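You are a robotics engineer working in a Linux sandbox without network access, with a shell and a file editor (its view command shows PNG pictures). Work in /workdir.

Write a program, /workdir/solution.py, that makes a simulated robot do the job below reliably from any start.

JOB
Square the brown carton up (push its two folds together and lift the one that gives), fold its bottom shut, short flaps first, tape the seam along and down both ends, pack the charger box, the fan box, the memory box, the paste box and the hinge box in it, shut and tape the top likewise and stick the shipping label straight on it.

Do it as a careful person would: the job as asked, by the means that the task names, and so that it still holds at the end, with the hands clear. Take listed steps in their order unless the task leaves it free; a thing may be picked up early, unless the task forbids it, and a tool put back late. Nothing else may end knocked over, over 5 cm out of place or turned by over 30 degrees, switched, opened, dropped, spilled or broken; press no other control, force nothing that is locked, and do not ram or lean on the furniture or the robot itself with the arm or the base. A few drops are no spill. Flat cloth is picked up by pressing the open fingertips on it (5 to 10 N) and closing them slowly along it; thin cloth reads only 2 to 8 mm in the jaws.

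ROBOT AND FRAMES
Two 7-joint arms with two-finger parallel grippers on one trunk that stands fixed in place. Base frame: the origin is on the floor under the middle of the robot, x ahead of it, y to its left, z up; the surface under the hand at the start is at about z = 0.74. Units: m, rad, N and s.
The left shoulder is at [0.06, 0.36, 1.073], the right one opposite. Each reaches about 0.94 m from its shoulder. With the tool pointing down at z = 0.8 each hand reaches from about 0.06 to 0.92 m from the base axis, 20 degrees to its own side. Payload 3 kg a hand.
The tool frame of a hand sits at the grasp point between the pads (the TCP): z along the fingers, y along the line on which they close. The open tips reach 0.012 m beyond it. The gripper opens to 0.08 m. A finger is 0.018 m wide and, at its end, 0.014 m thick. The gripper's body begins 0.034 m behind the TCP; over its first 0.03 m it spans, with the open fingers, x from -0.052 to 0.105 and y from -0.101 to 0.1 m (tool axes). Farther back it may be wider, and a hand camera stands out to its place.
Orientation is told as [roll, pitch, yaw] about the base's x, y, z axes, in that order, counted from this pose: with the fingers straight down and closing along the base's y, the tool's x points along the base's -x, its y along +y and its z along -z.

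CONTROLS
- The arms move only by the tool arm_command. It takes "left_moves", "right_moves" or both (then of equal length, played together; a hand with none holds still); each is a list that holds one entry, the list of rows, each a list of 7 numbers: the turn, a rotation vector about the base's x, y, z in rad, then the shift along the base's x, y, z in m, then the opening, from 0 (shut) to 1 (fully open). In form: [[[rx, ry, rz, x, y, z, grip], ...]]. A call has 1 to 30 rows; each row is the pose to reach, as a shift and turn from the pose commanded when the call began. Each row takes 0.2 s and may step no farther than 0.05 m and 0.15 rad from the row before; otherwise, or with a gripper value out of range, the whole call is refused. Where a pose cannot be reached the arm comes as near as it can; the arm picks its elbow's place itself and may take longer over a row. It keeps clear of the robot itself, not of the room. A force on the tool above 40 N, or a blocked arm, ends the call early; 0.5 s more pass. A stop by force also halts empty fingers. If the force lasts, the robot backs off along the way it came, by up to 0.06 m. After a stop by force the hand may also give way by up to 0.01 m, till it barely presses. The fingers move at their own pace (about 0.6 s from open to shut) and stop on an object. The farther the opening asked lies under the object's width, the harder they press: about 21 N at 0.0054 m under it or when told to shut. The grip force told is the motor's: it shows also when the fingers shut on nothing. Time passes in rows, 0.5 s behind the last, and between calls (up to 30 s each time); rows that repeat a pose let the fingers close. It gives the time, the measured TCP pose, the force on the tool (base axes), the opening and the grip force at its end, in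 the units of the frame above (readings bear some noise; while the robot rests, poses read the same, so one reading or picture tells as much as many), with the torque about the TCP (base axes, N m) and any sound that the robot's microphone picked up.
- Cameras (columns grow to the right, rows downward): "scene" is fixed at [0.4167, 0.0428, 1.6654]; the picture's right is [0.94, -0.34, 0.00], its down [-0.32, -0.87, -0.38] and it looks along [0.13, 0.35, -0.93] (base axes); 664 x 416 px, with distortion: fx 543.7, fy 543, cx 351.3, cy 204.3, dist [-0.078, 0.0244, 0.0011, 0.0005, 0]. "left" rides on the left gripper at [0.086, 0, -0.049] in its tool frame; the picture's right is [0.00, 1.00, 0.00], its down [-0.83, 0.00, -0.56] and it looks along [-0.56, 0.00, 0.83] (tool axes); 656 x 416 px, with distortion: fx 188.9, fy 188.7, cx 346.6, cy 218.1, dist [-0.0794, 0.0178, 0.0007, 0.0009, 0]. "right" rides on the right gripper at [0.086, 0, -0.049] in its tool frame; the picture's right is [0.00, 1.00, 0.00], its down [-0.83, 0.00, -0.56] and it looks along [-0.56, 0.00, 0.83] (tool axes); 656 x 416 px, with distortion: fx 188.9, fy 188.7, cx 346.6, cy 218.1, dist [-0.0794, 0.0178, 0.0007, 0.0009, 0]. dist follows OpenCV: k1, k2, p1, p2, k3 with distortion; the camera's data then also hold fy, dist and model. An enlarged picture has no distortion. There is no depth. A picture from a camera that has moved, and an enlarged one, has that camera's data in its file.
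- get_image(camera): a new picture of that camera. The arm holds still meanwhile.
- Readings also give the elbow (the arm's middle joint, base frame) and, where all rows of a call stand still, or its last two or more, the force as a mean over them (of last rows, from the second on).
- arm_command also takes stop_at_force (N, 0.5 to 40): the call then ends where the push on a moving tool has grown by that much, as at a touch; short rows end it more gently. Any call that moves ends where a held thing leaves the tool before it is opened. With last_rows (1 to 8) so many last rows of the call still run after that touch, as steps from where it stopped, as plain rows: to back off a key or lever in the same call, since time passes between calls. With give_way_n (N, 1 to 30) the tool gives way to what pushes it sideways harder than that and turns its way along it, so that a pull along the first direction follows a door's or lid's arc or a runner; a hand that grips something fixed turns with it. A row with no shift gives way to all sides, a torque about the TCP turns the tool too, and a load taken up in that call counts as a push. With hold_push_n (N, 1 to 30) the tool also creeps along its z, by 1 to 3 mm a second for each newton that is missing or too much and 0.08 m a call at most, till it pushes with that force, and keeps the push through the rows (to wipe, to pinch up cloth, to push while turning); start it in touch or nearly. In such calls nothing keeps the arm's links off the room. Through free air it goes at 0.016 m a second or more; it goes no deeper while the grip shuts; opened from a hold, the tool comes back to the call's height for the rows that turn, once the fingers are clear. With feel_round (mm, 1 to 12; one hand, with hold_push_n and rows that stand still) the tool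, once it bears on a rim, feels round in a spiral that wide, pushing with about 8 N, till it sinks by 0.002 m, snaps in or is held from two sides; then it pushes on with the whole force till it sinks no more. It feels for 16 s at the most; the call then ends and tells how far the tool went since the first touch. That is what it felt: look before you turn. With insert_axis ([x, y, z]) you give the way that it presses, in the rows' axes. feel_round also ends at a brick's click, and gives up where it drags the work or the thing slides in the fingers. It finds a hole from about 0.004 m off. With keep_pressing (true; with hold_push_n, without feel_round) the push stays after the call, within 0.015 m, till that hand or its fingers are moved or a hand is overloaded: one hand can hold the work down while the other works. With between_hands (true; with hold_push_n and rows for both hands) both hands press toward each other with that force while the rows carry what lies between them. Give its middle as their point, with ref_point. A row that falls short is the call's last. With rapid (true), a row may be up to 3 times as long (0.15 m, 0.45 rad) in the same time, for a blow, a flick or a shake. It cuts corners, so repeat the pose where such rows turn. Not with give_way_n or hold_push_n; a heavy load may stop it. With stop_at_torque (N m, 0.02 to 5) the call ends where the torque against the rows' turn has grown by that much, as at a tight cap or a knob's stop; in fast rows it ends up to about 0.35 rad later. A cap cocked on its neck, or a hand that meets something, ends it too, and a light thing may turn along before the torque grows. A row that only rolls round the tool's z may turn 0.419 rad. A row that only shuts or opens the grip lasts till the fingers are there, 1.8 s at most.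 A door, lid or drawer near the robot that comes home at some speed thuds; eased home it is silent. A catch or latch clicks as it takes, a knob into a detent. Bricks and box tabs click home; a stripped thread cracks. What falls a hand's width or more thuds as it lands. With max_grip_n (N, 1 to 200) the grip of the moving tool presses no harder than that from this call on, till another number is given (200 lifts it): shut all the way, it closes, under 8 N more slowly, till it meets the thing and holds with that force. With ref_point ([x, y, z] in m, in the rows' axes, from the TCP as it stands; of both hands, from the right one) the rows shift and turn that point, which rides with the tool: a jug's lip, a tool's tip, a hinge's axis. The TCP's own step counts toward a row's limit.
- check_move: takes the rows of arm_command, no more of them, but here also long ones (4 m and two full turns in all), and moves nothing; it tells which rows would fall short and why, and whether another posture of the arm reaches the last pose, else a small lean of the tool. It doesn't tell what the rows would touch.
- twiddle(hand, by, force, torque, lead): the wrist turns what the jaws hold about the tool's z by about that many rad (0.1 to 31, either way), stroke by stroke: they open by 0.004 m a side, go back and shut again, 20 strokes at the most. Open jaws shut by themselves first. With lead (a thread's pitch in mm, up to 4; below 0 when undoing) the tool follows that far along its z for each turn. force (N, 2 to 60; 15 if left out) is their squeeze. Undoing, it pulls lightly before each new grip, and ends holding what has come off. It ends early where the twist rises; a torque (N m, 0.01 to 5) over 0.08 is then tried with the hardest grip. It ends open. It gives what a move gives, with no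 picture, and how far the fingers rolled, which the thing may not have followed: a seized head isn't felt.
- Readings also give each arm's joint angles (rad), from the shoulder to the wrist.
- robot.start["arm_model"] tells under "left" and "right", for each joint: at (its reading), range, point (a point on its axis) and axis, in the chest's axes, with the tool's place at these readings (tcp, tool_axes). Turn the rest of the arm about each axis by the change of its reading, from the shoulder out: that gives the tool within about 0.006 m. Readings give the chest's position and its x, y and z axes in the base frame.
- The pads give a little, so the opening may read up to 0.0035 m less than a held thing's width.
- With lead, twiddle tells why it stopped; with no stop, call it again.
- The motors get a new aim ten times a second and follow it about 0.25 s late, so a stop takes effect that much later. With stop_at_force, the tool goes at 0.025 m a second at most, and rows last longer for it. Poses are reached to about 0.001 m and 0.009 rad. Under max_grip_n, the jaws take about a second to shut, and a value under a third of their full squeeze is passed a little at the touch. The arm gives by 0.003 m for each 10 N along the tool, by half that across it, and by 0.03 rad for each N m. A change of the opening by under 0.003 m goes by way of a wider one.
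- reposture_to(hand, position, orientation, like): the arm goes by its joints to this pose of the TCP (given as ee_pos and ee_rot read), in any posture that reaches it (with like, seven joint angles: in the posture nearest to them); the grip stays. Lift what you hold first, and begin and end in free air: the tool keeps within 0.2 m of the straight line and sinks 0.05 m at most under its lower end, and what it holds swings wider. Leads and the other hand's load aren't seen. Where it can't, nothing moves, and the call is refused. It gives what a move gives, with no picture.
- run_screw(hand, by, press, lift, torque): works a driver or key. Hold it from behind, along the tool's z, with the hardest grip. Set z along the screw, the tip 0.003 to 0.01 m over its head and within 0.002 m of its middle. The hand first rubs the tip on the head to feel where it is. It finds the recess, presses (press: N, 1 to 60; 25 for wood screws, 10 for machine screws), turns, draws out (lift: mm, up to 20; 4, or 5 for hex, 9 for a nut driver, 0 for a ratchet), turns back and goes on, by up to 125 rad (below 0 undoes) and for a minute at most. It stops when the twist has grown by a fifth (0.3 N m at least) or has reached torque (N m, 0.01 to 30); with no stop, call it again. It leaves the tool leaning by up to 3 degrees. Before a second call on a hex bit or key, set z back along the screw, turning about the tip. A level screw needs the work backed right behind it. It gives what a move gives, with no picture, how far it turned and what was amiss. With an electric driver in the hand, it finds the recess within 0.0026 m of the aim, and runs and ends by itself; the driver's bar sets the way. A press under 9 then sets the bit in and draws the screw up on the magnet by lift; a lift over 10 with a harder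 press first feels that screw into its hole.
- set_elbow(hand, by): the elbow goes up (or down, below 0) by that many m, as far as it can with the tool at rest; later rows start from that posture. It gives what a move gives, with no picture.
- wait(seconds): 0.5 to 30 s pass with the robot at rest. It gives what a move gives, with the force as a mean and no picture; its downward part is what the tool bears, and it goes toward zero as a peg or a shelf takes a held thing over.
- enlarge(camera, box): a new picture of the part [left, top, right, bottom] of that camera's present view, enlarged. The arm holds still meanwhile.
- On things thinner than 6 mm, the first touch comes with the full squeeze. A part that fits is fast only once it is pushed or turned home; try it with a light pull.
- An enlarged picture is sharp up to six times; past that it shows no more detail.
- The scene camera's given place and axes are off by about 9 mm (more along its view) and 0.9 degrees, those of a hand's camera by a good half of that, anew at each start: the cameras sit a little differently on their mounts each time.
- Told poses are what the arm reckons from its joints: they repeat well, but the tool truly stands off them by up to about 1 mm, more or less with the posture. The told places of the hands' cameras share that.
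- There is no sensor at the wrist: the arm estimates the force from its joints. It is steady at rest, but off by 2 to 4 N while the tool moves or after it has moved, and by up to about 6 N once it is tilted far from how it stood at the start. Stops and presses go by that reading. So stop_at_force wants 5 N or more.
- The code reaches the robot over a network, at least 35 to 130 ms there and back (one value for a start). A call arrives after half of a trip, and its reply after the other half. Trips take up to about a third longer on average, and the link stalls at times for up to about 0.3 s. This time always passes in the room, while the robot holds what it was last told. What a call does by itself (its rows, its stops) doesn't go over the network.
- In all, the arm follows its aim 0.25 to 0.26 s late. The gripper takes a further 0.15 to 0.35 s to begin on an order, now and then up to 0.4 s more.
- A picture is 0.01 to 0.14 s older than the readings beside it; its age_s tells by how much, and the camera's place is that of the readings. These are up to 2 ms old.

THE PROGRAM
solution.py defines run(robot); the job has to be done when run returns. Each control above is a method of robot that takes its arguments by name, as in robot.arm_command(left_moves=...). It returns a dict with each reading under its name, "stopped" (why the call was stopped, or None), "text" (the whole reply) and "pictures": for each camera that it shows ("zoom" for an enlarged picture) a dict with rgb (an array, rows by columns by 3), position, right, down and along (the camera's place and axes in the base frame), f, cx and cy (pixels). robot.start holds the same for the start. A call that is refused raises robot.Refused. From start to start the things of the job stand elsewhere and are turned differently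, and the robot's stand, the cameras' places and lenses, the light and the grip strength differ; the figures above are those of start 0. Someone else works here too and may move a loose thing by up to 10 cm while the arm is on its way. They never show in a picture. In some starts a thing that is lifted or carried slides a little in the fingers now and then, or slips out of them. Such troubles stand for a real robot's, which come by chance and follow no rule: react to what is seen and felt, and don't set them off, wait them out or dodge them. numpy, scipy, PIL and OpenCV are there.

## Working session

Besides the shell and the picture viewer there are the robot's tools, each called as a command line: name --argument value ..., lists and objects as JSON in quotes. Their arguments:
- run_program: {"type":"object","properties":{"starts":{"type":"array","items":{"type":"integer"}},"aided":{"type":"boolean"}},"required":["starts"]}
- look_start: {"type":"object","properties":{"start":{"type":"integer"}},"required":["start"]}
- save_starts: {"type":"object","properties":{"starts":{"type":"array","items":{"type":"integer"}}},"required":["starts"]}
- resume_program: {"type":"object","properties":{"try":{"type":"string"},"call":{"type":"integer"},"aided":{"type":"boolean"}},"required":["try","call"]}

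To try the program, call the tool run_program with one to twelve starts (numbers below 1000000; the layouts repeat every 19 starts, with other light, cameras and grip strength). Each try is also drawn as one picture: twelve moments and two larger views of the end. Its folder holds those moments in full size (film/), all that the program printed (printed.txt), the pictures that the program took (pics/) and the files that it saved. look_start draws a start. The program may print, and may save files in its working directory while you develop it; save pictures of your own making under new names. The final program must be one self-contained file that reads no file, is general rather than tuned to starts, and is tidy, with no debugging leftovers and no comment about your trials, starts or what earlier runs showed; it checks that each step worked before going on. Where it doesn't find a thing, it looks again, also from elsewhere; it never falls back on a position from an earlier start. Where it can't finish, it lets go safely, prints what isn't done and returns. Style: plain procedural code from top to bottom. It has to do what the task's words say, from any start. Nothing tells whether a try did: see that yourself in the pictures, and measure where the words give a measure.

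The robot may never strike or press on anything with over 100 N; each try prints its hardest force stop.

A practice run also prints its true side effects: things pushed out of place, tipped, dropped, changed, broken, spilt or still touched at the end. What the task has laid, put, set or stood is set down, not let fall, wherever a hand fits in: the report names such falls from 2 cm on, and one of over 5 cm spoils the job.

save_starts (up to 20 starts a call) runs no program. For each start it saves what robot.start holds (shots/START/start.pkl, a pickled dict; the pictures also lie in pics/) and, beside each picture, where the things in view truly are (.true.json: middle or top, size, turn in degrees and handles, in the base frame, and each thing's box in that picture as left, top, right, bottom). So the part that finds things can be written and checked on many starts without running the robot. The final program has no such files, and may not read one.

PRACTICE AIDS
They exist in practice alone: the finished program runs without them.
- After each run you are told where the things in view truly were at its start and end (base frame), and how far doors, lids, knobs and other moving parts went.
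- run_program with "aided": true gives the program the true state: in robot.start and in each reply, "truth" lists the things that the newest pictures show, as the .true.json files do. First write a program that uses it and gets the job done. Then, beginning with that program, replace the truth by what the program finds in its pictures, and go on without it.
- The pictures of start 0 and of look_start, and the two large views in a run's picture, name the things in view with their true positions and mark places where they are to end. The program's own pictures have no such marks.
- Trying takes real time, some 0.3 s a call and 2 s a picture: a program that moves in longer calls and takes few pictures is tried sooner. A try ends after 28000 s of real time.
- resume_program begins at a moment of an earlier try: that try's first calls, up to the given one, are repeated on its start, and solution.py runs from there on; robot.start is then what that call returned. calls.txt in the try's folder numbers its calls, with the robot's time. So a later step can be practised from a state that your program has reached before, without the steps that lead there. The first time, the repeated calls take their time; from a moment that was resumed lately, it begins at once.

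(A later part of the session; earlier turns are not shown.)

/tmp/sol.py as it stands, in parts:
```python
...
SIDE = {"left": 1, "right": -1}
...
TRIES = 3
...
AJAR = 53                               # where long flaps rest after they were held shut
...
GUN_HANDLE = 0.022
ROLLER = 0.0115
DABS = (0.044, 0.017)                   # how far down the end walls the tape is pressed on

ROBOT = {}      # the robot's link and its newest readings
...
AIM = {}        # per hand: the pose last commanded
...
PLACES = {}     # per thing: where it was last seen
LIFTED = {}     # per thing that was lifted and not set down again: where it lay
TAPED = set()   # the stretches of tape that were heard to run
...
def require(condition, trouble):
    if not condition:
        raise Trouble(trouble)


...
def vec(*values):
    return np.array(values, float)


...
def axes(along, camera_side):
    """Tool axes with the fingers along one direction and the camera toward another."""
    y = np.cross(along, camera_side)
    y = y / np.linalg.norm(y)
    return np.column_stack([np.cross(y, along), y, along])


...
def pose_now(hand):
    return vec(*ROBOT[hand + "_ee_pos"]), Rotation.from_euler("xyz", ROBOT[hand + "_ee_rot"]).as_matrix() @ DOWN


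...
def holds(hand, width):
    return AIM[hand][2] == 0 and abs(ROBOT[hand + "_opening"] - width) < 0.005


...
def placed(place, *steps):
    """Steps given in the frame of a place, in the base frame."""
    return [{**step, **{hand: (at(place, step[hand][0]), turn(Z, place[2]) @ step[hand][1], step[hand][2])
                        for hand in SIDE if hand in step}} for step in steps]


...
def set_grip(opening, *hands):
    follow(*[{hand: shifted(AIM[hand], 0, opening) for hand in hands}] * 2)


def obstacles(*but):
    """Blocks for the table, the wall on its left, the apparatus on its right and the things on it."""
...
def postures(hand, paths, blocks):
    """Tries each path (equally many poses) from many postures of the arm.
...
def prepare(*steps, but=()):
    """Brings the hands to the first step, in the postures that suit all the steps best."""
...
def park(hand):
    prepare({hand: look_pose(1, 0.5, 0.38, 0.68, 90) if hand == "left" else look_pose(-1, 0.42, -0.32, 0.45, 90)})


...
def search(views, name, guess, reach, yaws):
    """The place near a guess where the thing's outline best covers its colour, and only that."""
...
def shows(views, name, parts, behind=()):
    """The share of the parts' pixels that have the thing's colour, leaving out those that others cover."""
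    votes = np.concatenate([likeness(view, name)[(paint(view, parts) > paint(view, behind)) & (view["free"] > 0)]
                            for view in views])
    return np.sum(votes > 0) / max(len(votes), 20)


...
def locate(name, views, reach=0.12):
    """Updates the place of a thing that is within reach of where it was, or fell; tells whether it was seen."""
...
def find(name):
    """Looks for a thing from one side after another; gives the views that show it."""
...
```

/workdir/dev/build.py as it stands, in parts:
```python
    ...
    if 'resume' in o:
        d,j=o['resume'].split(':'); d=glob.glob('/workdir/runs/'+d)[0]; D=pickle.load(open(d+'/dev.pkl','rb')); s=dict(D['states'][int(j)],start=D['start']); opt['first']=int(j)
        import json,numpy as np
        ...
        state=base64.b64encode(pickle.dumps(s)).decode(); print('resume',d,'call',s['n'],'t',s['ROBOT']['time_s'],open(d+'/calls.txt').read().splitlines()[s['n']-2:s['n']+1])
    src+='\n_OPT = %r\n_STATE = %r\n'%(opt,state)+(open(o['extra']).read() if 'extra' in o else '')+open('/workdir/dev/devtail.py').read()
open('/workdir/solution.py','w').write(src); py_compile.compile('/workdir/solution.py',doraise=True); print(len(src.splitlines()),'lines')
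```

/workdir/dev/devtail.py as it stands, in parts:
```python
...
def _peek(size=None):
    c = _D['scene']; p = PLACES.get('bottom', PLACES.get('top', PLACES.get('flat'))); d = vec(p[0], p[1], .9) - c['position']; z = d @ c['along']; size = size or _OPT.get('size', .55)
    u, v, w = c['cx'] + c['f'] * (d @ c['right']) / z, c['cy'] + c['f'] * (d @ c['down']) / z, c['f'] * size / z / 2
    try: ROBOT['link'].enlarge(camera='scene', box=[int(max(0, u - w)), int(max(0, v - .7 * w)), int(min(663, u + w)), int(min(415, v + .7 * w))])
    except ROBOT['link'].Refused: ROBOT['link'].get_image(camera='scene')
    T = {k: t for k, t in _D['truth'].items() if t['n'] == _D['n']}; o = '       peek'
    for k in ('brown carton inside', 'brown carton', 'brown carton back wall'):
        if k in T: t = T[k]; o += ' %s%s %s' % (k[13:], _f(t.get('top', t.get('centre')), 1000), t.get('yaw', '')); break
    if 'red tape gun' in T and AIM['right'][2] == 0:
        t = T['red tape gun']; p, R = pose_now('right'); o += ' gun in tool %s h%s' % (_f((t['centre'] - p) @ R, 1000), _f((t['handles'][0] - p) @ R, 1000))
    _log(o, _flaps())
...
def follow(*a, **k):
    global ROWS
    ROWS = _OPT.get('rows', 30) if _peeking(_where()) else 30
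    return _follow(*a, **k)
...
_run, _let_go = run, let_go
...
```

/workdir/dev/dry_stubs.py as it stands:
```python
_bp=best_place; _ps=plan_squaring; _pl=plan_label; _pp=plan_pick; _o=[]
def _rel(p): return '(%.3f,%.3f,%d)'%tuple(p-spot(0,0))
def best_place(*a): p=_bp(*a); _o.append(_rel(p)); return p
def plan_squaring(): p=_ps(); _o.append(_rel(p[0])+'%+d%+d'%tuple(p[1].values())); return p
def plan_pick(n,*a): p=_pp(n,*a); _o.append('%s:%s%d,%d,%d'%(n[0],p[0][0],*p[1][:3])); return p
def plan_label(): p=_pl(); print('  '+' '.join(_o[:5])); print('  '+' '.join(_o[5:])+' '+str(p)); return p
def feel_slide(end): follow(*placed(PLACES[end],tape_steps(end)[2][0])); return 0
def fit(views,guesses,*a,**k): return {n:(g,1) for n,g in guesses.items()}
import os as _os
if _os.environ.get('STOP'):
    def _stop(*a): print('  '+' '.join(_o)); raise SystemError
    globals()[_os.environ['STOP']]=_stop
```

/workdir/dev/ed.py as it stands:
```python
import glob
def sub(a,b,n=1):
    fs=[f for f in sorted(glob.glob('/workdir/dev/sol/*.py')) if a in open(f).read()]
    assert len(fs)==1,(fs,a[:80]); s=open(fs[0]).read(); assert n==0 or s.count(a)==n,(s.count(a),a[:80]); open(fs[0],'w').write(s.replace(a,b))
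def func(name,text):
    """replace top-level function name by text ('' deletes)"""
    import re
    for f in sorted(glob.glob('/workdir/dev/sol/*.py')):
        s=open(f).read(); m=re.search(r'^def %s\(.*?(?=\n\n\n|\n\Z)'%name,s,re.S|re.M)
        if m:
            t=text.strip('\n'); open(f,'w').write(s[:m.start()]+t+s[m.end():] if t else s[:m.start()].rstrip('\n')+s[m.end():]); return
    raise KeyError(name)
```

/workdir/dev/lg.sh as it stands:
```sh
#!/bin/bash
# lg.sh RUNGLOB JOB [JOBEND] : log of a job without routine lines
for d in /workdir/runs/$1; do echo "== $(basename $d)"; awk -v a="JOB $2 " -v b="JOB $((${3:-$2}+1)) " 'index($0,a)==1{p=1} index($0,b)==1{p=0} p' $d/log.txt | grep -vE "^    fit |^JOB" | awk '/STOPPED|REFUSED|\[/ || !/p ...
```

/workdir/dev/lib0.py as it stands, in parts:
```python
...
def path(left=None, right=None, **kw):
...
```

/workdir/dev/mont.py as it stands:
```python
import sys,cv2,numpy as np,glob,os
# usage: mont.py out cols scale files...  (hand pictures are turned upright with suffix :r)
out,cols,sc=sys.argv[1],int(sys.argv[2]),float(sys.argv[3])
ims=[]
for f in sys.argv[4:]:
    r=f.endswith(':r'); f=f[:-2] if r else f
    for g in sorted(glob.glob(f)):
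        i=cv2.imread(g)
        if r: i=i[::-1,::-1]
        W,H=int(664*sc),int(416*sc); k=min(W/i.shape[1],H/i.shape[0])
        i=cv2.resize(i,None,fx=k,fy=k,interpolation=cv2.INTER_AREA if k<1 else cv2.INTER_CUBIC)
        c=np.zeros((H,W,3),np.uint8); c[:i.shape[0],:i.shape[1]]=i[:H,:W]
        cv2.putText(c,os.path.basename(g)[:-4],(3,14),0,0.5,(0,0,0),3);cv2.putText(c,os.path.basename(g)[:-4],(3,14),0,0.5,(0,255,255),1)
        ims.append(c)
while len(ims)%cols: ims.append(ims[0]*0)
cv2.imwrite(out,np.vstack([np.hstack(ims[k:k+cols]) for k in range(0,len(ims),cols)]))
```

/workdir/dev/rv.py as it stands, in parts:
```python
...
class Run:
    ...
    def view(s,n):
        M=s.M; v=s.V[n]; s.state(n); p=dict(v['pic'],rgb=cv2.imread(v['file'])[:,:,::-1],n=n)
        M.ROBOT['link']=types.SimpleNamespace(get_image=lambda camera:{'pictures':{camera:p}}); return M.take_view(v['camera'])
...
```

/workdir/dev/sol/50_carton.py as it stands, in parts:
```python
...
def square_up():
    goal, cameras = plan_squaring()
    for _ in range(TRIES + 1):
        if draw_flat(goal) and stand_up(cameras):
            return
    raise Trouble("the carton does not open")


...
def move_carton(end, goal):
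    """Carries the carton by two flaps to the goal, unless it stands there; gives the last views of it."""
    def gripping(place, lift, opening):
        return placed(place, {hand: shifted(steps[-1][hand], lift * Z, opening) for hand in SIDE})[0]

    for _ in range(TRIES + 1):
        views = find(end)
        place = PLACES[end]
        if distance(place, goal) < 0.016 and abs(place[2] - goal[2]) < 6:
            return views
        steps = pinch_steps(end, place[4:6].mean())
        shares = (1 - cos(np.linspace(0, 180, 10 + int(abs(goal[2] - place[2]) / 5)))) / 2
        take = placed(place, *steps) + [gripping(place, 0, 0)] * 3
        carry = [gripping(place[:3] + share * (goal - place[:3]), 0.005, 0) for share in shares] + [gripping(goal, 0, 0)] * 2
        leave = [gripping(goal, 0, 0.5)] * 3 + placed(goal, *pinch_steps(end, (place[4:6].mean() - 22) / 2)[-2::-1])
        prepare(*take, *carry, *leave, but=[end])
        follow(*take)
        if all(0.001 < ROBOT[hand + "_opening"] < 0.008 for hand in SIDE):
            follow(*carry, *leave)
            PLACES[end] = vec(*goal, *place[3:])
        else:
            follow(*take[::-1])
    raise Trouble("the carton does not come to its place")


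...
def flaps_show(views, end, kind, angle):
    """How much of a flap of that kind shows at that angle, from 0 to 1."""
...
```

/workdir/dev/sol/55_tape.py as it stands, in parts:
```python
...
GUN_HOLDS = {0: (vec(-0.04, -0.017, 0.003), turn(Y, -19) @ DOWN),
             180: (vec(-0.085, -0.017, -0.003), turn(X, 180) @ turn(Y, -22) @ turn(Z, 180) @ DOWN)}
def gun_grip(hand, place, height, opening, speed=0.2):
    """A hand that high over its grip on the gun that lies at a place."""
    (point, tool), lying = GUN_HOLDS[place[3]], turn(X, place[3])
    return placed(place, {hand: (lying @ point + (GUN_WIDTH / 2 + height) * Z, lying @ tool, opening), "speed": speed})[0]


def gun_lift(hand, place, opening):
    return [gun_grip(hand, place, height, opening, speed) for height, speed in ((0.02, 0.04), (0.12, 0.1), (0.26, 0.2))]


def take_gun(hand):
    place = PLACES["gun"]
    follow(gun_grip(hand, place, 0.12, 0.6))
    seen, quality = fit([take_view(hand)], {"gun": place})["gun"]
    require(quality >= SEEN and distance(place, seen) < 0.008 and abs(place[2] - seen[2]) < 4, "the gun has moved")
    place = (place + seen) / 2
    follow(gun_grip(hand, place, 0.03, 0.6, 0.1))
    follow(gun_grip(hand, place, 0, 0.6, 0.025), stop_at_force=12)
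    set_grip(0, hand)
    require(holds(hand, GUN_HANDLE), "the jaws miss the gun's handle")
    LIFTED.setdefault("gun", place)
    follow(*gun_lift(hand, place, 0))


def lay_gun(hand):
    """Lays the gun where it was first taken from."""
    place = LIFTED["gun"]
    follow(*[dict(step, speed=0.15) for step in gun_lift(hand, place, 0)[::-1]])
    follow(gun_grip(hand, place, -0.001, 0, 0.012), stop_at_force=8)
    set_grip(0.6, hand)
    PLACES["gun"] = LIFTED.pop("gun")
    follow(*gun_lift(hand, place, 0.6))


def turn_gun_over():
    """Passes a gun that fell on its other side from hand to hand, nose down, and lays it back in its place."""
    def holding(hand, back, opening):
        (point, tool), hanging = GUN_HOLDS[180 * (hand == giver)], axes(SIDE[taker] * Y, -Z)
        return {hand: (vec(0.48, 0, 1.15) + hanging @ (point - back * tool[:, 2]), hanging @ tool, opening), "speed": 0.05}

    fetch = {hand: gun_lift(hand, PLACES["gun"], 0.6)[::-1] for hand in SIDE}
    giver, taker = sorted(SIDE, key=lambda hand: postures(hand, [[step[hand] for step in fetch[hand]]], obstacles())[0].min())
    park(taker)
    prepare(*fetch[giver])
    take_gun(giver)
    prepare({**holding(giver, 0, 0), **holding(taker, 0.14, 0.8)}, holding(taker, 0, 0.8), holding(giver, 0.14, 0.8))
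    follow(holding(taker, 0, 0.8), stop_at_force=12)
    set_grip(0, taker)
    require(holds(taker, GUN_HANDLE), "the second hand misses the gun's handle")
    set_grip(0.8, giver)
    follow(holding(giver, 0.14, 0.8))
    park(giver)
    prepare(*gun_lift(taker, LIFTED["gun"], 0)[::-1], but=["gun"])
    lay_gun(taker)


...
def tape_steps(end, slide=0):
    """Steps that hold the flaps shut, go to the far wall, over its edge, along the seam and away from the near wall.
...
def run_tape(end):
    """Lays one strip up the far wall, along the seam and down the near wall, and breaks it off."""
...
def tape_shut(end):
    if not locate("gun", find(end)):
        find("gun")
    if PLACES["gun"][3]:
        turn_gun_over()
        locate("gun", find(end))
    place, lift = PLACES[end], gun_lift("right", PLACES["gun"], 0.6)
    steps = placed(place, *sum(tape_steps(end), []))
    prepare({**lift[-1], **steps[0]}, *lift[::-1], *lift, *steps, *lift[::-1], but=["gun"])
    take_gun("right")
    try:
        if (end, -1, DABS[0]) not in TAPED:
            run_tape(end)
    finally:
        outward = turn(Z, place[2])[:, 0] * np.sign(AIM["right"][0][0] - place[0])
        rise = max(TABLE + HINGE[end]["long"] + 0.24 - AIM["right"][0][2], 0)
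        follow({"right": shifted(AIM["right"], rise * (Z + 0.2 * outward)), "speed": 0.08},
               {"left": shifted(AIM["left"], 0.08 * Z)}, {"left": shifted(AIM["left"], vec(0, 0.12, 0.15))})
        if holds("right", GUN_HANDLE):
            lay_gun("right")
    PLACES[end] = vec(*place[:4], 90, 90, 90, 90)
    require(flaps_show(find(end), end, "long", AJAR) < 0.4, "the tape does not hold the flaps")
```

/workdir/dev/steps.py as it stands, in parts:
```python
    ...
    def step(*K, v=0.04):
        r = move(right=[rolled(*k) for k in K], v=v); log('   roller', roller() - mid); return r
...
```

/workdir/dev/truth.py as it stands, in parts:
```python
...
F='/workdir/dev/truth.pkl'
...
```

```bash
cd /workdir; W=150 dev/lg.sh '048_start11' 3 | grep -v "peek *inside" | sed 's/ [a-z]*=[-0-9]*//g' | head -60; grep "gun in tool" runs/048_start11/log.txt | cut -c1-90; python3 dev/mont.py v/a.png 4 .48 $(ls runs/048_start11/pics/*zoom.png | sed -n '3,14p')
```

```text
== 048_start11
    locate True bottom (0.5185,0.1609,13.2,0.3,84.8,84.3,53.9,52.8) ERR(0,1) 0.2 
    locate True gun (0.5194,-0.1900,21.0,0.0) ERR(0,0) -0.0  
#101 t253 rp tape_shut:8 r q(0.5,-0.4,-0.2,2.7,-0.1,0.5,0.0) dq0.00
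#102 t256 rp tape_shut:8 l q(0.3,-0.3,0.0,2.4,0.0,1.0,-2.6) dq0.03
#104 t258 mv take_gun:2 |r e(0,0,1) F(2,0,3) o48.0 T(-0.0,0.2,-0.1) g0
       peek (500,235,861) -167.0
#107 t260 mv take_gun:6 |r F(1,0,3) o48.0 T(-0.2,0.2,-0.1) g0
#109 t262 mv take_gun:7 |r e(-1,0,0) F(2,1,2) o48.0 T(-0.3,0.2,-0.2) g0
#111 t264 mv take_gun:8 |r e(-1,0,0) F(1,2,3) o21.8 T(-0.2,0.1,-0.3) g34
#113 t267 mv take_gun:11 |r e(-1,0,0) F(1,1,-2) o21.8 T(-0.3,0.4,-0.1) g34
#115 t274 mv run_tape:4 |l e(0,-1,5) F(0,-1,15) o43.2 |r e(-1,0,0) F(-1,2,-2) o21.8
#116 t275 mv run_tape:4 |l e(0,-1,5) F(0,-1,16) o43.3 |r e(-1,0,0) F(-1,2,-1) o21.8
#117 t277 mv stick_on_wall:6 |r F(0,0,-1) o22.0 [heard: rip]
#118 t279 mv stick_on_wall:6 |r F(1,3,-2) o22.0 [heard: rip]
#119 t282 mv run_tape:6 |r F(0,3,-2) o21.8
#120 t283 mv feel_slide:5 |r e(0,-1,5) F(0,3,7) o21.8 [heard: rip]
#121 t285 mv run_tape:11 |r e(1,-1,5) F(2,2,7) o21.8 [heard: rip]
#122 t292 mv run_tape:11 |l F(-1,0,1) o43.9 |r e(1,0,4) F(2,3,8) o21.8 [heard: rip, rip, rip]
#123 t298 mv run_tape:11 |l F(0,-1,2) o59.9 |r e(0,0,3) F(2,2,7) o22.0 [heard: rip, rip]
#124 t301 mv run_tape:11 |l e(1,-1,5) F(-2,-2,11) o59.9 |r e(0,-1,0) F(-1,4,0) o21.8
#125 t303 mv stick_on_wall:6 |r e(0,-1,0) F(-2,2,-1) o21.8 [heard: rip]
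#126 t305 mv stick_on_wall:6 |r e(0,-1,-1) F(-1,3,-1) o21.8 [heard: rip]
#127 t308 mv run_tape:15 |r F(0,2,-3) o21.8 [heard: snap]
#128 t310 mv tape_shut:16 |l F(-1,-1,0) o59.9 |r F(0,3,-2) o21.8
#129 t315 mv lay_gun:3 |r F(1,0,-2) o21.8 T(-0.2,0.4,0.0) g34
#131 t318 mv lay_gun:4 |r e(0,0,1) F(1,1,0) o21.8 STOPPED stopped in row 9 (right hand): the force on the tool changed by as much as was asked; the co
#133 t319 mv lay_gun:5 |r F(0,1,3) o47.9 T(-0.2,0.1,-0.1) g0
#135 t322 mv lay_gun:7 |r e(0,0,-1) F(1,3,2) o47.9 T(-0.3,0.2,-0.2) g0
    locate True bottom (0.5183,0.1609,13.6,0.4,69.8,82.0,79.8,81.1) ERR(0,0) 0.6 
    shows bottom 0.09 
    shows bottom 0.23 
    END 3
STOPPED AS ASKED
       peek inside(518,160,901) -167.0 gun in tool (-36,17,16) h(51,-0,-15) bbf=53 bw=90 f
       peek inside(518,161,901) -167.0 gun in tool (-37,17,16) h(51,-0,-15) bbf=90 btf=1 b
       peek inside(518,161,901) -167.0 gun in tool (-37,16,16) h(51,0,-15) btf=1 bw=90 fbf
       peek inside(518,161,901) -167.0 gun in tool (-38,16,17) h(50,-0,-14) btf=1 fbf=90 l
```

View /workdir/v/a.png

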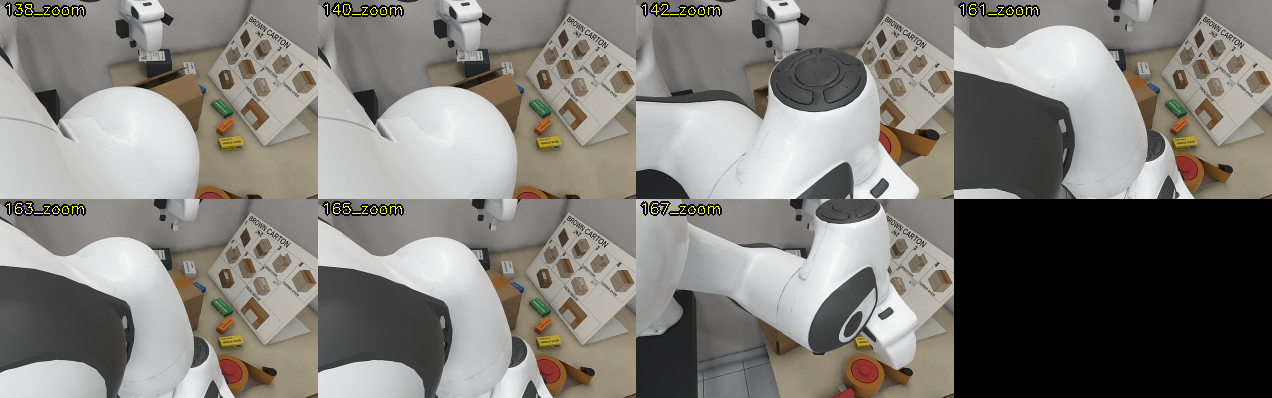

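```bash
cd /workdir && cat > dev/x_flip.py <<'E'


def make_flipped(goal):
    def holding(hand, back, opening):
        (point, tool), hanging = GUN_HOLDS[180 * (hand == 'left')], axes(-Y, -Z)
        return {hand: (vec(0.48, 0, 1.15) + hanging @ (point - back * tool[:, 2]), hanging @ tool, opening), "speed": 0.05}
    locate('gun', find('bottom')); park('left')
    prepare(*gun_lift('right', PLACES['gun'], .6)[::-1]); take_gun('right')
    prepare({**holding('right', 0, 0), **holding('left', 0.14, 0.8)}, holding('left', 0, 0.8), holding('right', 0.14, 0.8))
    follow(holding('left', 0, 0.8), stop_at_force=12)
    set_grip(0, 'left'); require(holds('left', GUN_HANDLE), 'x')
    set_grip(0.8, 'right'); follow(holding('right', 0.14, 0.8)); park('right')
    LIFTED['gun'] = goal
    prepare(*gun_lift('left', goal, 0)[::-1], but=["gun"]); lay_gun('left')


def _patch():
    ROBOT.update(_D['now'])
    for h in SIDE: AIM[h] = (*pose_now(h), ROBOT[h + '_opening'] / .08)
    LIFTED['gun'] = home = vec(.6029, -.1105, 10.3, 0); _D['n'] = 90
    _let_go()
    make_flipped(vec(.58, -.12, -15, 180))
    LIFTED['gun'] = PLACES['gun'] = home
E
python3 - <<'E'
s=open('dev/devtail.py').read()
s=s.replace("""    if 'red tape gun' in T and AIM['right'][2] == 0:
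        t = T['red tape gun']; p, R = pose_now('right');""","""    for h in [h for h in SIDE if 'red tape gun' in T and .01 < ROBOT[h + '_opening'] < .03]:
        t = T['red tape gun']; p, R = pose_now(h);""")
open('dev/devtail.py','w').write(s)
E
python3 dev/build.py resume=037_start11:3 last=3 extra=dev/x_flip.py peek=make_flipped,turn_gun_over,take_gun,lay_gun size=3 | tail -1
```

```text
1696 lines
```

resume_program --try "037_start11" --call 90 --aided true

```text
start 11: the program ran to its end; ended at 504 s after 167 calls; force stops 0; side effects: none; picture: runs/049_start11/film.png
truly, at the start (base frame, m): charger box middle [0.74, 0.43, 0.755], turned -105.0 degrees; brown carton inside top [0.481, 0.251, 0.818], turned -94.0 degrees; fan box middle [0.718, 0.297, 0.751], turned -64.0 degrees; memory box middle [0.769, 0.175, 0.749], turned -79.0 degrees; paste box middle [0.736, 0.087, 0.752], turned 26.0 degrees; hinge box middle [0.716, 0.016, 0.752], turned -9.0 degrees; shipping label middle [0.587, 0.506, 0.815], turned -104.0 degrees; brown carton right wall middle [0.507, 0.063, 0.744], turned to 2.0 degrees (shut 90.0, open 0.0); brown carton back wall middle [0.51, 0.098, 0.751], turned to 178.0 degrees (shut 90.0, open 0.0); brown carton right bottom flap middle [0.428, 0.069, 0.744], turned to -0.0 degrees (shut 90.0, open 0.0); brown carton back bottom flap middle [0.426, 0.104, 0.751], turned to 0.0 degrees (shut 90.0, open 0.0); brown carton left bottom flap middle [0.443, 0.289, 0.748], turned to 0.0 degrees (shut 90.0, open 0.0); brown carton right top flap middle [0.587, 0.058, 0.744], turned to -0.0 degrees (shut 90.0, open 0.0); brown carton back top flap middle [0.593, 0.092, 0.751], turned to 0.0 degrees (shut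 90.0, open 0.0); red tape gun middle [0.602, -0.111, 0.769], turned 10.0 degrees; brown carton front bottom flap middle [0.437, 0.254, 0.742], turned to 0.0 degrees (shut 90.0, open 0.0)
truly, at the end (base frame, m): brown carton middle [0.501, 0.261, 0.861], turned -170.0 degrees; charger box middle [0.74, 0.43, 0.755], turned -105.0 degrees; brown carton inside top [0.514, 0.185, 0.901], turned -170.0 degrees; fan box middle [0.718, 0.297, 0.751], turned -64.0 degrees; memory box middle [0.769, 0.175, 0.749], turned -79.0 degrees; paste box middle [0.736, 0.087, 0.752], turned 26.0 degrees; hinge box middle [0.716, 0.016, 0.752], turned -9.0 degrees; shipping label middle [0.587, 0.506, 0.815], turned -104.0 degrees; brown carton front bottom flap middle [0.507, 0.223, 0.907], turned to 90.3 degrees (shut 90.0, open 0.0); brown carton left bottom flap middle [0.586, 0.198, 0.903], turned to 90.0 degrees (shut 90.0, open 0.0); brown carton back bottom flap middle [0.52, 0.147, 0.907], turned to 90.3 degrees (shut 90.0, open 0.0); brown carton right bottom flap middle [0.441, 0.172, 0.903], turned to 90.0 degrees (shut 90.0, open 0.0); brown carton back wall middle [0.527, 0.109, 0.861], turned to 90.2 degrees (shut 90.0, open 0.0); brown carton left wall middle [0.624, 0.204, 0.861], turned to 89.8 degrees (shut 90.0, open 0.0); brown carton right wall middle [0.404, 0.166, 0.861], turned to 89.8 degrees (shut 90.0, open 0.0); brown carton front top flap middle [0.501, 0.26, 0.778], turned to 0.8 degrees (shut 90.0, open 0.0)
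truly, parts that move: brown carton right wall turns from 90 (shut) to 0 (open) degrees: 2 at the start, 2 to 89.9 on the way, 89.8 at the end; brown carton back wall turns from 90 (shut) to 0 (open) degrees: 178 at the start, 90.1 to 178 on the way, 90.2 at the end; brown carton right bottom flap turns from 90 (shut) to 0 (open) degrees: -0 at the start, -0 to 90 on the way, 90 at the end; brown carton back bottom flap turns from 90 (shut) to 0 (open) degrees: 0 at the start, 0 to 90.3 on the way, 90.3 at the end; brown carton left bottom flap turns from 90 (shut) to 0 (open) degrees: 0 at the start, 0 to 90 on the way, 90 at the end; brown carton right top flap turns from 90 (shut) to 0 (open) degrees: -0 at the start, -0.3 to -0 on the way, -0.3 at the end; brown carton back top flap turns from 90 (shut) to 0 (open) degrees: 0 at the start, 0 to 1.1 on the way, 1.1 at the end; brown carton front bottom flap turns from 90 (shut) to 0 (open) degrees: 0 at the start, 0 to 90.3 on the way, 90.3 at the end
Trouble in taping the bottom: stopped in row 1 (right hand): the held thing left the tool; the commanded pose is now the measured one.
```

```bash
cd /workdir; grep -vE "mv prepare|look|    fit|let_go|run_tape|stick_on" runs/049_start11/log.txt | awk '!/peek/ || /gun in/' | sed 's/ [a-z]*=[-0-9]*//g; s/ T(.*//; s/prepare:[0-9]*<//; s/peek.*gun in/gun in/; s/-0\([,)]\)/0\1/g; s/e(0,0,0) //; s/(cpu.*//' | cut -c1-190 | awk '/gun in/{printf " %s",$0; next} {printf "\n%s",$0}' | tr -s ' ' | head -75
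```

```text
 locate True bottom (0.5185,0.1609,13.2,0.2,85.6,84.3,53.9,52.7) ERR(0,1) 0.2 
 locate True gun (0.5820,-0.1472,12.6,0.0) ERR(0,0) 0.6 
#101 t252 rp park:1<make_flipped:4 l q(-0.0,-0.2,-0.0,1.3,-0.0,2.0,-1.6) dq0.04
#103 t256 rp make_flipped:5<_patch:5 r q(0.4,-0.2,-0.1,2.5,-0.1,0.5,0.2) dq0.06
#105 t258 mv take_gun:2 |r e(-1,1,0) F(2,0,4) o48.0
#108 t260 mv take_gun:6 |r F(0,0,4) o48.0
#110 t262 mv take_gun:7 |r F(1,2,3) o48.0
#112 t264 mv take_gun:8 |r F(1,2,2) o21.8 gun in tool (-36,17,16) h(53,-1,-15)
#114 t267 mv take_gun:11 |r F(1,1,-1) o21.8 gun in tool (-36,17,16) h(53,0,-15)
#116 t271 rp make_flipped:6<_patch:5 r q(0.4,-0.3,0.0,2.4,1.5,1.0,1.2) dq0.01
#117 t273 rp make_flipped:6<_patch:5 l q(0.2,-0.5,-0.0,2.3,1.2,1.3,-1.7) dq0.00
#119 t280 mv make_flipped:7 |l F(0,1,-1) o63.8 gun in tool (-36,17,15) h(52,0,-16)
#121 t282 mv make_flipped:8 |l F(1,0,-1) o21.8 gun in tool (-36,17,15) h(52,0,-16)
#123 t284 mv make_flipped:9 |r F(0,2,3) o63.6 gun in tool (77,17,34) h(-10,0,0)
#125 t287 mv make_flipped:9 |r F(0,2,2) o63.6 gun in tool (77,17,34) h(-10,0,0)
#127 t292 rp park:1<make_flipped:9 r q(0.1,-0.6,-0.0,2.4,0.0,1.4,-1.5) dq0.00
#129 t297 rp make_flipped:11<_patch:5 l q(1.0,0.1,-0.2,2.1,-0.3,0.6,-2.4) dq0.06
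#131 t302 mv lay_gun:3 |l F(0,-1,2) o21.8 gun in tool (72,17,43) h(-11,-1,-1)
#133 t304 mv lay_gun:4 |l e(-1,0,2) F(-2,0,6) o21.8 gun in tool (75,17,36) h(-11,-1,1)
#135 t306 mv lay_gun:5 |l e(-1,1,2) F(0,-1,2) o47.9
#137 t309 mv lay_gun:7 |l e(-1,0,0) F(1,-1,0) o47.9
JOB 3 tape_shut ('bottom',) at call 138
 locate True bottom (0.5139,0.1864,9.7,80.8,81.6,54.2,52.8) ERR(1,0) -0.3 
 locate True gun (0.5770,-0.1149,-13.3,180.0) ERR(1,2) 1.7 
#144 t322 rp park:1<turn_gun_over:8 l q(0.0,-0.2,-0.1,1.3,-0.0,2.0,-1.6) dq0.08
#146 t325 rp turn_gun_over:9<tape_shut:4 r q(0.6,-0.1,-0.0,2.4,-0.5,0.7,-1.9) dq0.01
#148 t327 mv take_gun:2 |r F(2,2,3) o47.6
#151 t329 mv take_gun:6 |r e(0,1,0) F(1,1,3) o47.6
#153 t331 mv take_gun:7 |r F(1,2,2) o47.6
#155 t333 mv take_gun:8 |r F(1,1,2) o22.0 gun in tool (78,18,37) h(-11,0,7)
#157 t336 mv take_gun:11 |r e(-1,0,0) F(1,0,-2) o21.8 gun in tool (62,18,59) h(-13,1,4)
#159 t340 rp turn_gun_over:11<tape_shut:4 r q(0.4,-0.2,0.0,2.2,1.3,1.0,-1.8) dq0.02
#160 t344 rp turn_gun_over:11<tape_shut:4 l q(0.2,-0.4,-0.1,2.3,1.3,1.3,1.2) dq0.01
#162 t352 mv turn_gun_over:12 |l e(1,1,1) F(0,3,1) o63.8 gun in tool (63,17,59) h(-12,0,4)
#164 t354 mv turn_gun_over:13 |l e(0,1,0) F(0,2,0) o21.8 gun in tool (65,17,58) h(-12,0,5)
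#166 t356 mv turn_gun_over:15 |r F(0,2,1) o63.8 gun in tool (-42,17,-8) h(50,0,-19)
#168 t359 mv turn_gun_over:16 |r F(1,3,4) o63.8 gun in tool (-42,17,-8) h(50,0,-19)
#170 t362 rp park:1<turn_gun_over:17 r q(0.1,-0.6,0.0,2.4,0.0,1.4,-1.5) dq0.02
#172 t367 rp turn_gun_over:18<tape_shut:4 l q(0.8,0.4,0.0,1.6,-0.4,0.9,1.2) dq0.04
#174 t370 mv lay_gun:3 |l e(0,1,0) F(-1,-1,1) o21.8 gun in tool (-42,18,-7) h(52,1,-18)
#176 t373 mv lay_gun:4 |l F(0,-1,2) o21.8 gun in tool (-41,18,-7) h(52,1,-19)
#178 t375 mv lay_gun:5 |l F(-1,-1,2) o47.9
#180 t378 mv lay_gun:7 |l e(0,1,0) F(0,-1,1) o47.9
 locate True bottom (0.5140,0.1869,9.6,82.8,82.1,54.4,52.3) ERR(1,1) -0.4 (old) 
 locate True gun (0.6072,-0.1099,10.0,0.0) ERR(1,0) -0.0 
#187 t390 rp tape_shut:8 r q(0.4,-0.0,0.0,2.3,-0.1,0.5,0.4) dq0.06
#188 t393 rp tape_shut:8 l q(0.4,-0.3,-0.1,2.5,-0.0,1.0,-2.7) dq0.01
#190 t396 mv take_gun:2 |r F(1,2,4) o47.8
#193 t397 mv take_gun:6 |r e(0,1,0) F(1,0,4) o47.8
#195 t399 mv take_gun:7 |r F(1,0,4) o47.8
#197 t401 mv take_gun:8 |r F(1,0,4) o21.8 gun in tool (-35,17,16) h(53,0,-15)
#199 t404 mv take_gun:11 |r F(1,1,3) o0.0
#202 t408 mv tape_shut:16 |l F(1,-1,0) o43.9 |r e(0,0,0) F(1,1,4) o0.0
 locate True bottom (0.5135,0.1870,9.8,83.7,82.1,54.5,51.8) ERR(1,1) -0.2 
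 locate True gun (0.6392,-0.1652,18.2,0.0) ERR(1,0) 0.2 
#216 t426 rp tape_shut:8 r q(0.3,-0.0,-0.0,2.3,0.0,0.5,-0.0) dq0.03
#217 t428 rp tape_shut:8 l q(0.4,-0.3,-0.1,2.5,-0.0,1.0,-2.7) dq0.01
#219 t431 mv take_gun:2 |r e(0,-1,0) F(-1,0,4) o48.0
#222 t433 mv take_gun:6 |r e(-1,0,0) F(1,1,5) o48.0
#224 t435 mv take_gun:7 |r F(1,2,4) o48.0
#226 t437 mv take_gun:8 |r F(1,2,3) o21.8 gun in tool (-35,18,16) h(53,0,-15)
#228 t440 mv take_gun:11 |r e(0,0,1) F(1,1,0) o21.8 gun in tool (-36,17,16) h(53,0,-15)
#235 t456 mv feel_slide:5 |r e(0,0,3) F(0,1,7) o21.8 [heard: rip]
#243 t483 mv tape_shut:16 |l F(0,0,-1) o59.9 |r e(0,0,0) F(0,2,2) o21.8
#244 t489 mv lay_gun:3 |r e(0,-1,0) F(1,1,0) o21.8 gun in tool (-35,17,16) h(53,-1,-15)
#246 t491 mv lay_gun:4 |r e(1,0,1) F(2,2,2) o21.8 gun in tool (-35,17,16) h(53,0,-15)
#248 t493 mv lay_gun:5 |r F(1,2,4) o47.9
#250 t496 mv lay_gun:7 |r F(2,1,2) o47.9
 locate True bottom (0.5142,0.1856,10.2,0.1,81.7,81.7,77.9,77.3) ERR(0,1) 0.2 
 shows bottom 0.13 
 shows bottom 0.26 
 END 3
STOPPED AS ASKED
```

```bash
cd /workdir && python3 - <<'E'
import sys; sys.path.insert(0,'dev')
from ed import *
sub('vec(0.48, 0, 1.15)','vec(0.48, 0, 1.2)')
sub('''    follow(gun_grip(hand, place, -0.001, 0, 0.012), stop_at_force=8)''','''    follow(gun_grip(hand, place, 0.002, 0, 0.012), gun_grip(hand, place, -0.018, 0, 0.005), stop_at_force=8)''')
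sub('''    follow(*gun_lift(hand, place, 0))
''','''    follow(*gun_lift(hand, place, 0))
    require(holds(hand, GUN_HANDLE), "the gun slipped out of the fingers")
''')
sub('''    for _ in range(TRIES + 1):
        try:
            job(*arguments)''','''    for _ in range(2 * TRIES):
        try:
            job(*arguments)''')
E
cat > dev/sum.py <<'E'
"""sum.py GLOB: one block per run"""
import sys,glob,re,os
for d in sorted(glob.glob('/workdir/runs/'+sys.argv[1]),key=lambda d:(d.split('_start')[0],int(d.split('start')[-1]))):
    L=open(d+'/log.txt').read().splitlines(); job=-1; rips={}; shows=[]; tr=[]; q={}; err={}; F={}; n={}
    for l in L:
        if l.startswith('JOB'): job=int(l.split()[1])
        m=re.match(r'#(\d+) t\d+ \w+ (\w+)',l)
        if m:
            call,fn=m.groups(); n[job]=n.get(job,0)+1; h=re.search(r'\[heard: ([^\]]*)',l)
            if h and job not in(3,11) : tr.append('#%s J%d %s heard %s'%(call,job,fn,h.group(1)))
            elif h or fn in('stick_on_wall','feel_slide'): rips[job]=rips.get(job,'')+' '+fn[0]+(''.join({'rip':'|'}.get(x,x[0].upper()) for x in h.group(1).split(', ')) if h else '-')
            for f in re.findall(r'F\(([^)]*)\)',l): F[fn]=max(F.get(fn,0),sum(float(x)**2 for x in f.split(','))**.5)
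            if 'STOPPED' in l and fn not in('lay_gun',) and 'left the tool' not in l: tr.append('#%s J%d %s'%(call,job,re.sub(r' F\([^)]*\)| stopped in| \(\w+ hand\).*|^\S+ \S+ \S+ ','',l)))
        if l.startswith('TROUBLE'): tr.append('#%s J%d %s'%(call,job,re.sub(r'^TROUBLE (follow<|require<)*','!',l)[:95]))
        if 'REFUSED' in l: tr.append('#%s J%d %s'%(call,job,l[:90].strip()))
        if l.startswith('CRASH'): tr.append('CRASH')
        if l.startswith('    shows'): shows.append(l.split()[1][0]+l.split()[2][1:] if l.split()[2][0]=='0' else l.split()[1][0]+'1')
        if l.startswith('    fit'): last=dict(re.findall(r'(\w+) q(\d+)',l)); best=max(best,*map(int,last.values())) if prev.startswith('    fit') else max(map(int,last.values()))
        m=re.match(r'    locate (\w+) (\w+) .*?(?:ERR\((-?\d+),(-?\d+)\) (\S+))?( \(old\))?( [a-z]+=.*| *\(cpu.*)$',l)
        if m:
            q[m[2]]=min(q.get(m[2],99),best)
            if m[1]=='False': tr.append('#%s J%d no %s'%(call,job,m[2]))
            elif m[3] and not m[6] and (max(abs(int(m[3])),abs(int(m[4])))>5 or abs(float(m[5]))>3): err.setdefault(m[2],[]).append('J%d(%s,%s,%s)'%(job,m[3],m[4],m[5]))
        prev=l
    print('==',os.path.basename(d),'L%d'%(int(d.split('start')[-1])%19),L[-1][:30],'calls',list(n.values()))
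    print('  tape',' /'.join(rips.values()),' shows',' '.join(shows),' lowq',{k:v for k,v in q.items() if v<52} or '',' F',{k:int(v) for k,v in F.items() if v>19} or '')
    if err: print('  err',' '.join(k+':'+''.join(v[:3]) for k,v in err.items()))
    for t in tr[:int(os.environ.get('N',7))]: print('   ',t)
E
python3 dev/sum.py '047*' | cut -c1-220; HIDE=look,~,put_in python3 dev/dry2.py 5,7 | grep -vE "(take|lay)_gun:: r.hand/gun -[78]$" | cut -c1-170; python3 dev/build.py
```

```text
== 047_start5 L5 RETURNED job 12 calls [12, 17, 26, 55, 34, 66, 31, 18, 18, 18, 27, 32, 24]
  tape  s| s| f| r| r||| r|| s| s| rS / s| s| f| r| r||| r|| s| s| rS  shows b.10 b.03 b.15 b.10 t.00 t.01 t.03 t.14 l.59  lowq   F 
  err bottom:J2(10,8,-0.1)J2(11,3,0.8) top:J4(-81,57,-0.1)
    #97 J3 !run_tape right hand out of reach, approached as far as the arm can row 1 (row 1: joint 4 at it
    #199 J5 pick:11 |l e(0,-0,12) o56.0 STOPPED row 4
    #199 J5 !pick the fingers meet something at the memory box
    #230 J5 pick:11 |l e(0,-1,5) o56.0 STOPPED row 4
    #230 J5 !pick the fingers meet something at the memory box
    #282 J6 !pick the paste box has moved
    #466 J12 REFUSED reposture_to right prepare:16<stick_label:7 it found no way there; nothing moved
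== 047_start9 L9 RETURNED job 12 calls [12, 17, 26, 33, 34, 20, 18, 18, 35, 18, 27, 33, 22]
  tape  s| s| f| r| r||| r|| s| s- s| rS / s| s| f| r| r||| r|| s| s- s|S| rS  shows b.11 b.00 b.17 b.13 t.00 t.00 t.03 t.10 l.23  lowq   F {'stand_up': 19}
  err bottom:J2(11,10,0.2)J2(7,3,0.4) top:J4(-55,75,-0.1)
    #201 J6 put_in:9 |l e(0,-0,3) o25.0 STOPPED row 9
    #241 J8 !pick stopped in row 7 (left hand): the held thing left the tool; the commanded pose is now the
    #268 J8 put_in:9 |l e(0,-0,2) o54.2 STOPPED row 9
== 047_start12 L12 RETURNED job 12 calls [12, 17, 26, 32, 46, 20, 18, 18, 18, 18, 27, 32, 98]
  tape  s| s| f| r| r||| r|| s| s| rS / s| s| f| r| r||| r|| s| s| rS  shows b.00 b.01 b.00 b.09 t.00 t.01 t.03 t.12 l.67  lowq {'label': 22}  F {'stand_up': 20, 'run_tape': 19}
  err bottom:J2(10,7,0.5)J2(9,0,0.4) top:J4(-44,57,-0.5) paste:J6(1,-2,4.5)
    #132 J4 push_flaps:4 |l e(-0,-44,45) o39.9 |r e(0,45,46) o39.9 STOPPED row 9
    #132 J4 !push_flaps<spread_flaps stopped in row 9 (right hand): the force on the tool passed its limit 
    #261 J8 put_in:9 |l e(0,-0,2) o54.1 STOPPED row 9
    #283 J9 put_in:9 |l e(-0,0,2) o33.2 STOPPED row 9
    #378 J12 no label
    #383 J12 no label
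    #388 J12 no label
== 047_start17 L17 RETURNED job 12 calls [12, 17, 26, 32, 34, 20, 18, 35, 18, 18, 27, 32, 22]
  tape  s| s| f| r| r||| r|| s| s| rS / s| s| f| r| r||| r|| s| s| rS  shows b.10 b.00 b.30 b.18 t.01 t.00 t.09 t.36 l.18  lowq   F 
  err bottom:J2(11,10,-0.2)J2(12,1,0.5) top:J4(-34,48,-1.4)
    #218 J7 !pick stopped in row 7 (left hand): the held thing left the tool; the commanded pose is now the
== 5: 294 calls, 716 s sim, cpu 78
  stand_up:: l.q4 29 r.hand/gun -4
  take_gun:: r.q7 0 r.hand/gun -7
  take_gun<tape_shut SHORT: right 17
  run_tape:bot: l.q4 40
  stick_on_wall:bot: l.q4 76
  lay_gun:: r.hand/gun -25
  turn_over:: l.q4 42 r.hand/gun 5
  push_flaps:top: l.q4 68
  pick:mem: l.hand/fan 0
  (0.110,-0.040,0)-1+1 (0.160,-0.025,18) (0.120,-0.055,0) (0.120,-0.030,90) m:l150,44,0
  p:l225,-4,0 c:l195,8,0 f:l180,8,0 h:l180,8,0 (0.200,-0.060,18) ('right', 50, 40, 1)
== 7: 295 calls, 720 s sim, cpu 78
  lay_gun:: r.hand/gun -25
  take_label:: arms 26
  (0.050,-0.060,-12)-1+1 (0.115,-0.025,12) (0.085,-0.055,0) (0.085,-0.030,90) m:l180,8,0
  p:l225,-4,0 c:l0,20,0 f:l0,8,0 h:l150,20,0 (0.140,-0.025,12) ('right', 50, 40, 1)
1674 lines
```

```bash
cd /workdir && python3 - <<'E'
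import sys; sys.path.insert(0,'dev')
from ed import *
sub('''    place = PLACES["gun"]
    follow(gun_grip(hand, place, 0.12, 0.6))''','''    place = PLACES["gun"]
    prepare(*gun_lift(hand, place, 0.6)[::-1], but=["gun"])
    follow(gun_grip(hand, place, 0.12, 0.6))''')
sub('''    follow(*[dict(step, speed=0.15) for step in gun_lift(hand, place, 0)[::-1]])
''','''    descent = [dict(step, speed=0.15) for step in gun_lift(hand, place, 0)[::-1]]
    prepare(*descent, but=["gun"])
    follow(*descent)
''')
sub('''    fetch = {hand: gun_lift(hand, PLACES["gun"], 0.6)[::-1] for hand in SIDE}
    giver, taker = sorted(SIDE, key=lambda hand: postures(hand, [[step[hand] for step in fetch[hand]]], obstacles())[0].min())
    park(taker)
    prepare(*fetch[giver])
''','''    fetch = [step["left"] for step in gun_lift("left", PLACES["gun"], 0.6)]
    giver, taker = sorted(SIDE, key=lambda hand: postures(hand, [fetch], obstacles())[0].min())
    park(taker)
''')
sub('''    prepare(*gun_lift(taker, LIFTED["gun"], 0)[::-1], but=["gun"])
''','')
sub('''    place, lift = PLACES[end], gun_lift("right", PLACES["gun"], 0.6)
    steps = placed(place, *sum(tape_steps(end), []))
    prepare({**lift[-1], **steps[0]}, *lift[::-1], *lift, *steps, *lift[::-1], but=["gun"])
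    take_gun("right")
    try:
        if (end, -1, DABS[0]) not in TAPED:
            run_tape(end)
''','''    place = PLACES[end]
    steps = placed(place, *sum(tape_steps(end), []))
    prepare(steps[0])
    take_gun("right")
    home = dict(gun_lift("right", LIFTED["gun"], 0)[-1], speed=0.15)
    try:
        if (end, -1, DABS[0]) not in TAPED:
            prepare({**steps[0], "right": AIM["right"]}, *steps, home, but=["gun"])
            run_tape(end)
''')
sub('''        if holds("right", GUN_HANDLE):
            lay_gun("right")''','''        if holds("right", GUN_HANDLE):
            follow(home)
            lay_gun("right")''')
sub('''"long", AJAR) < 0.4,''','''"long", AJAR) < 0.6,''')
sub('DABS = (0.044, 0.017)','DABS = (0.043, 0.017)')
E
HIDE=look,put_in,pick,park,move_c,push_f python3 dev/dry2.py 5,17 | grep -vE "(take|lay)_gun:: r.hand/gun -[0-9]*$" | cut -c1-170; python3 dev/build.py
cat > /tmp/t2.py <<'E'
import sys; sys.path.insert(0,'/workdir/dev')
from rv import *
for s in (17,9,12):
    r=Run('047_start%d'%s); M=r.M
    for j,end in ((3,'bottom'),(11,'top')):
        n0=r.D['states'][j]['n']; ns=[n for n in r.V if n>n0 and r.V[n]['camera']!='scene'][:2]; vs=[r.view(n) for n in ns]
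        print(s,end,'%.2f'%M.flaps_show(vs,end,'long',53),end=' | ')
E
python3 /tmp/t2.py
```

```text
== 5: 308 calls, 733 s sim, cpu 81
  stand_up:~: l.q4 36
  stand_up:: l.q4 29 r.hand/gun -4
  run_tape:bot: l.q4 40
  stick_on_wall:bot: l.q4 76
  lay_gun:: r.q6 29 r.hand/gun -25
  turn_over:~: l.q4 77
  turn_over:: l.q4 42 r.hand/gun 5
  (0.110,-0.040,0)-1+1 (0.160,-0.025,18) (0.120,-0.055,0) (0.120,-0.030,90) m:l150,44,0
  p:l225,-4,0 c:l195,8,0 f:l180,8,0 h:l180,8,0 (0.200,-0.060,18) ('right', 50, 40, 1)
== 17: 305 calls, 728 s sim, cpu 84
  (0.050,-0.040,0)+1+1 (0.115,-0.100,0) (0.085,-0.055,0) (0.085,-0.030,90) m:l180,-4,0
  p:l165,8,0 c:l210,20,0 f:l0,8,0 h:r210,20,-10 (0.115,-0.060,12) ('left', 40, 40, 1)
1678 lines
17 bottom 0.80 | 17 top 0.68 | 9 bottom 0.72 | 9 top 0.67 | 12 bottom 0.60 | 12 top 0.68 | 
```

```bash
cd /workdir && python3 - <<'E'
import sys; sys.path.insert(0,'dev')
from ed import *
sub('''"long", AJAR) < 0.6,''','''"long", AJAR) < 0.5,''')
E
python3 dev/build.py; cp -r dev/sol /tmp/sol_050
```

```text
1678 lines
```

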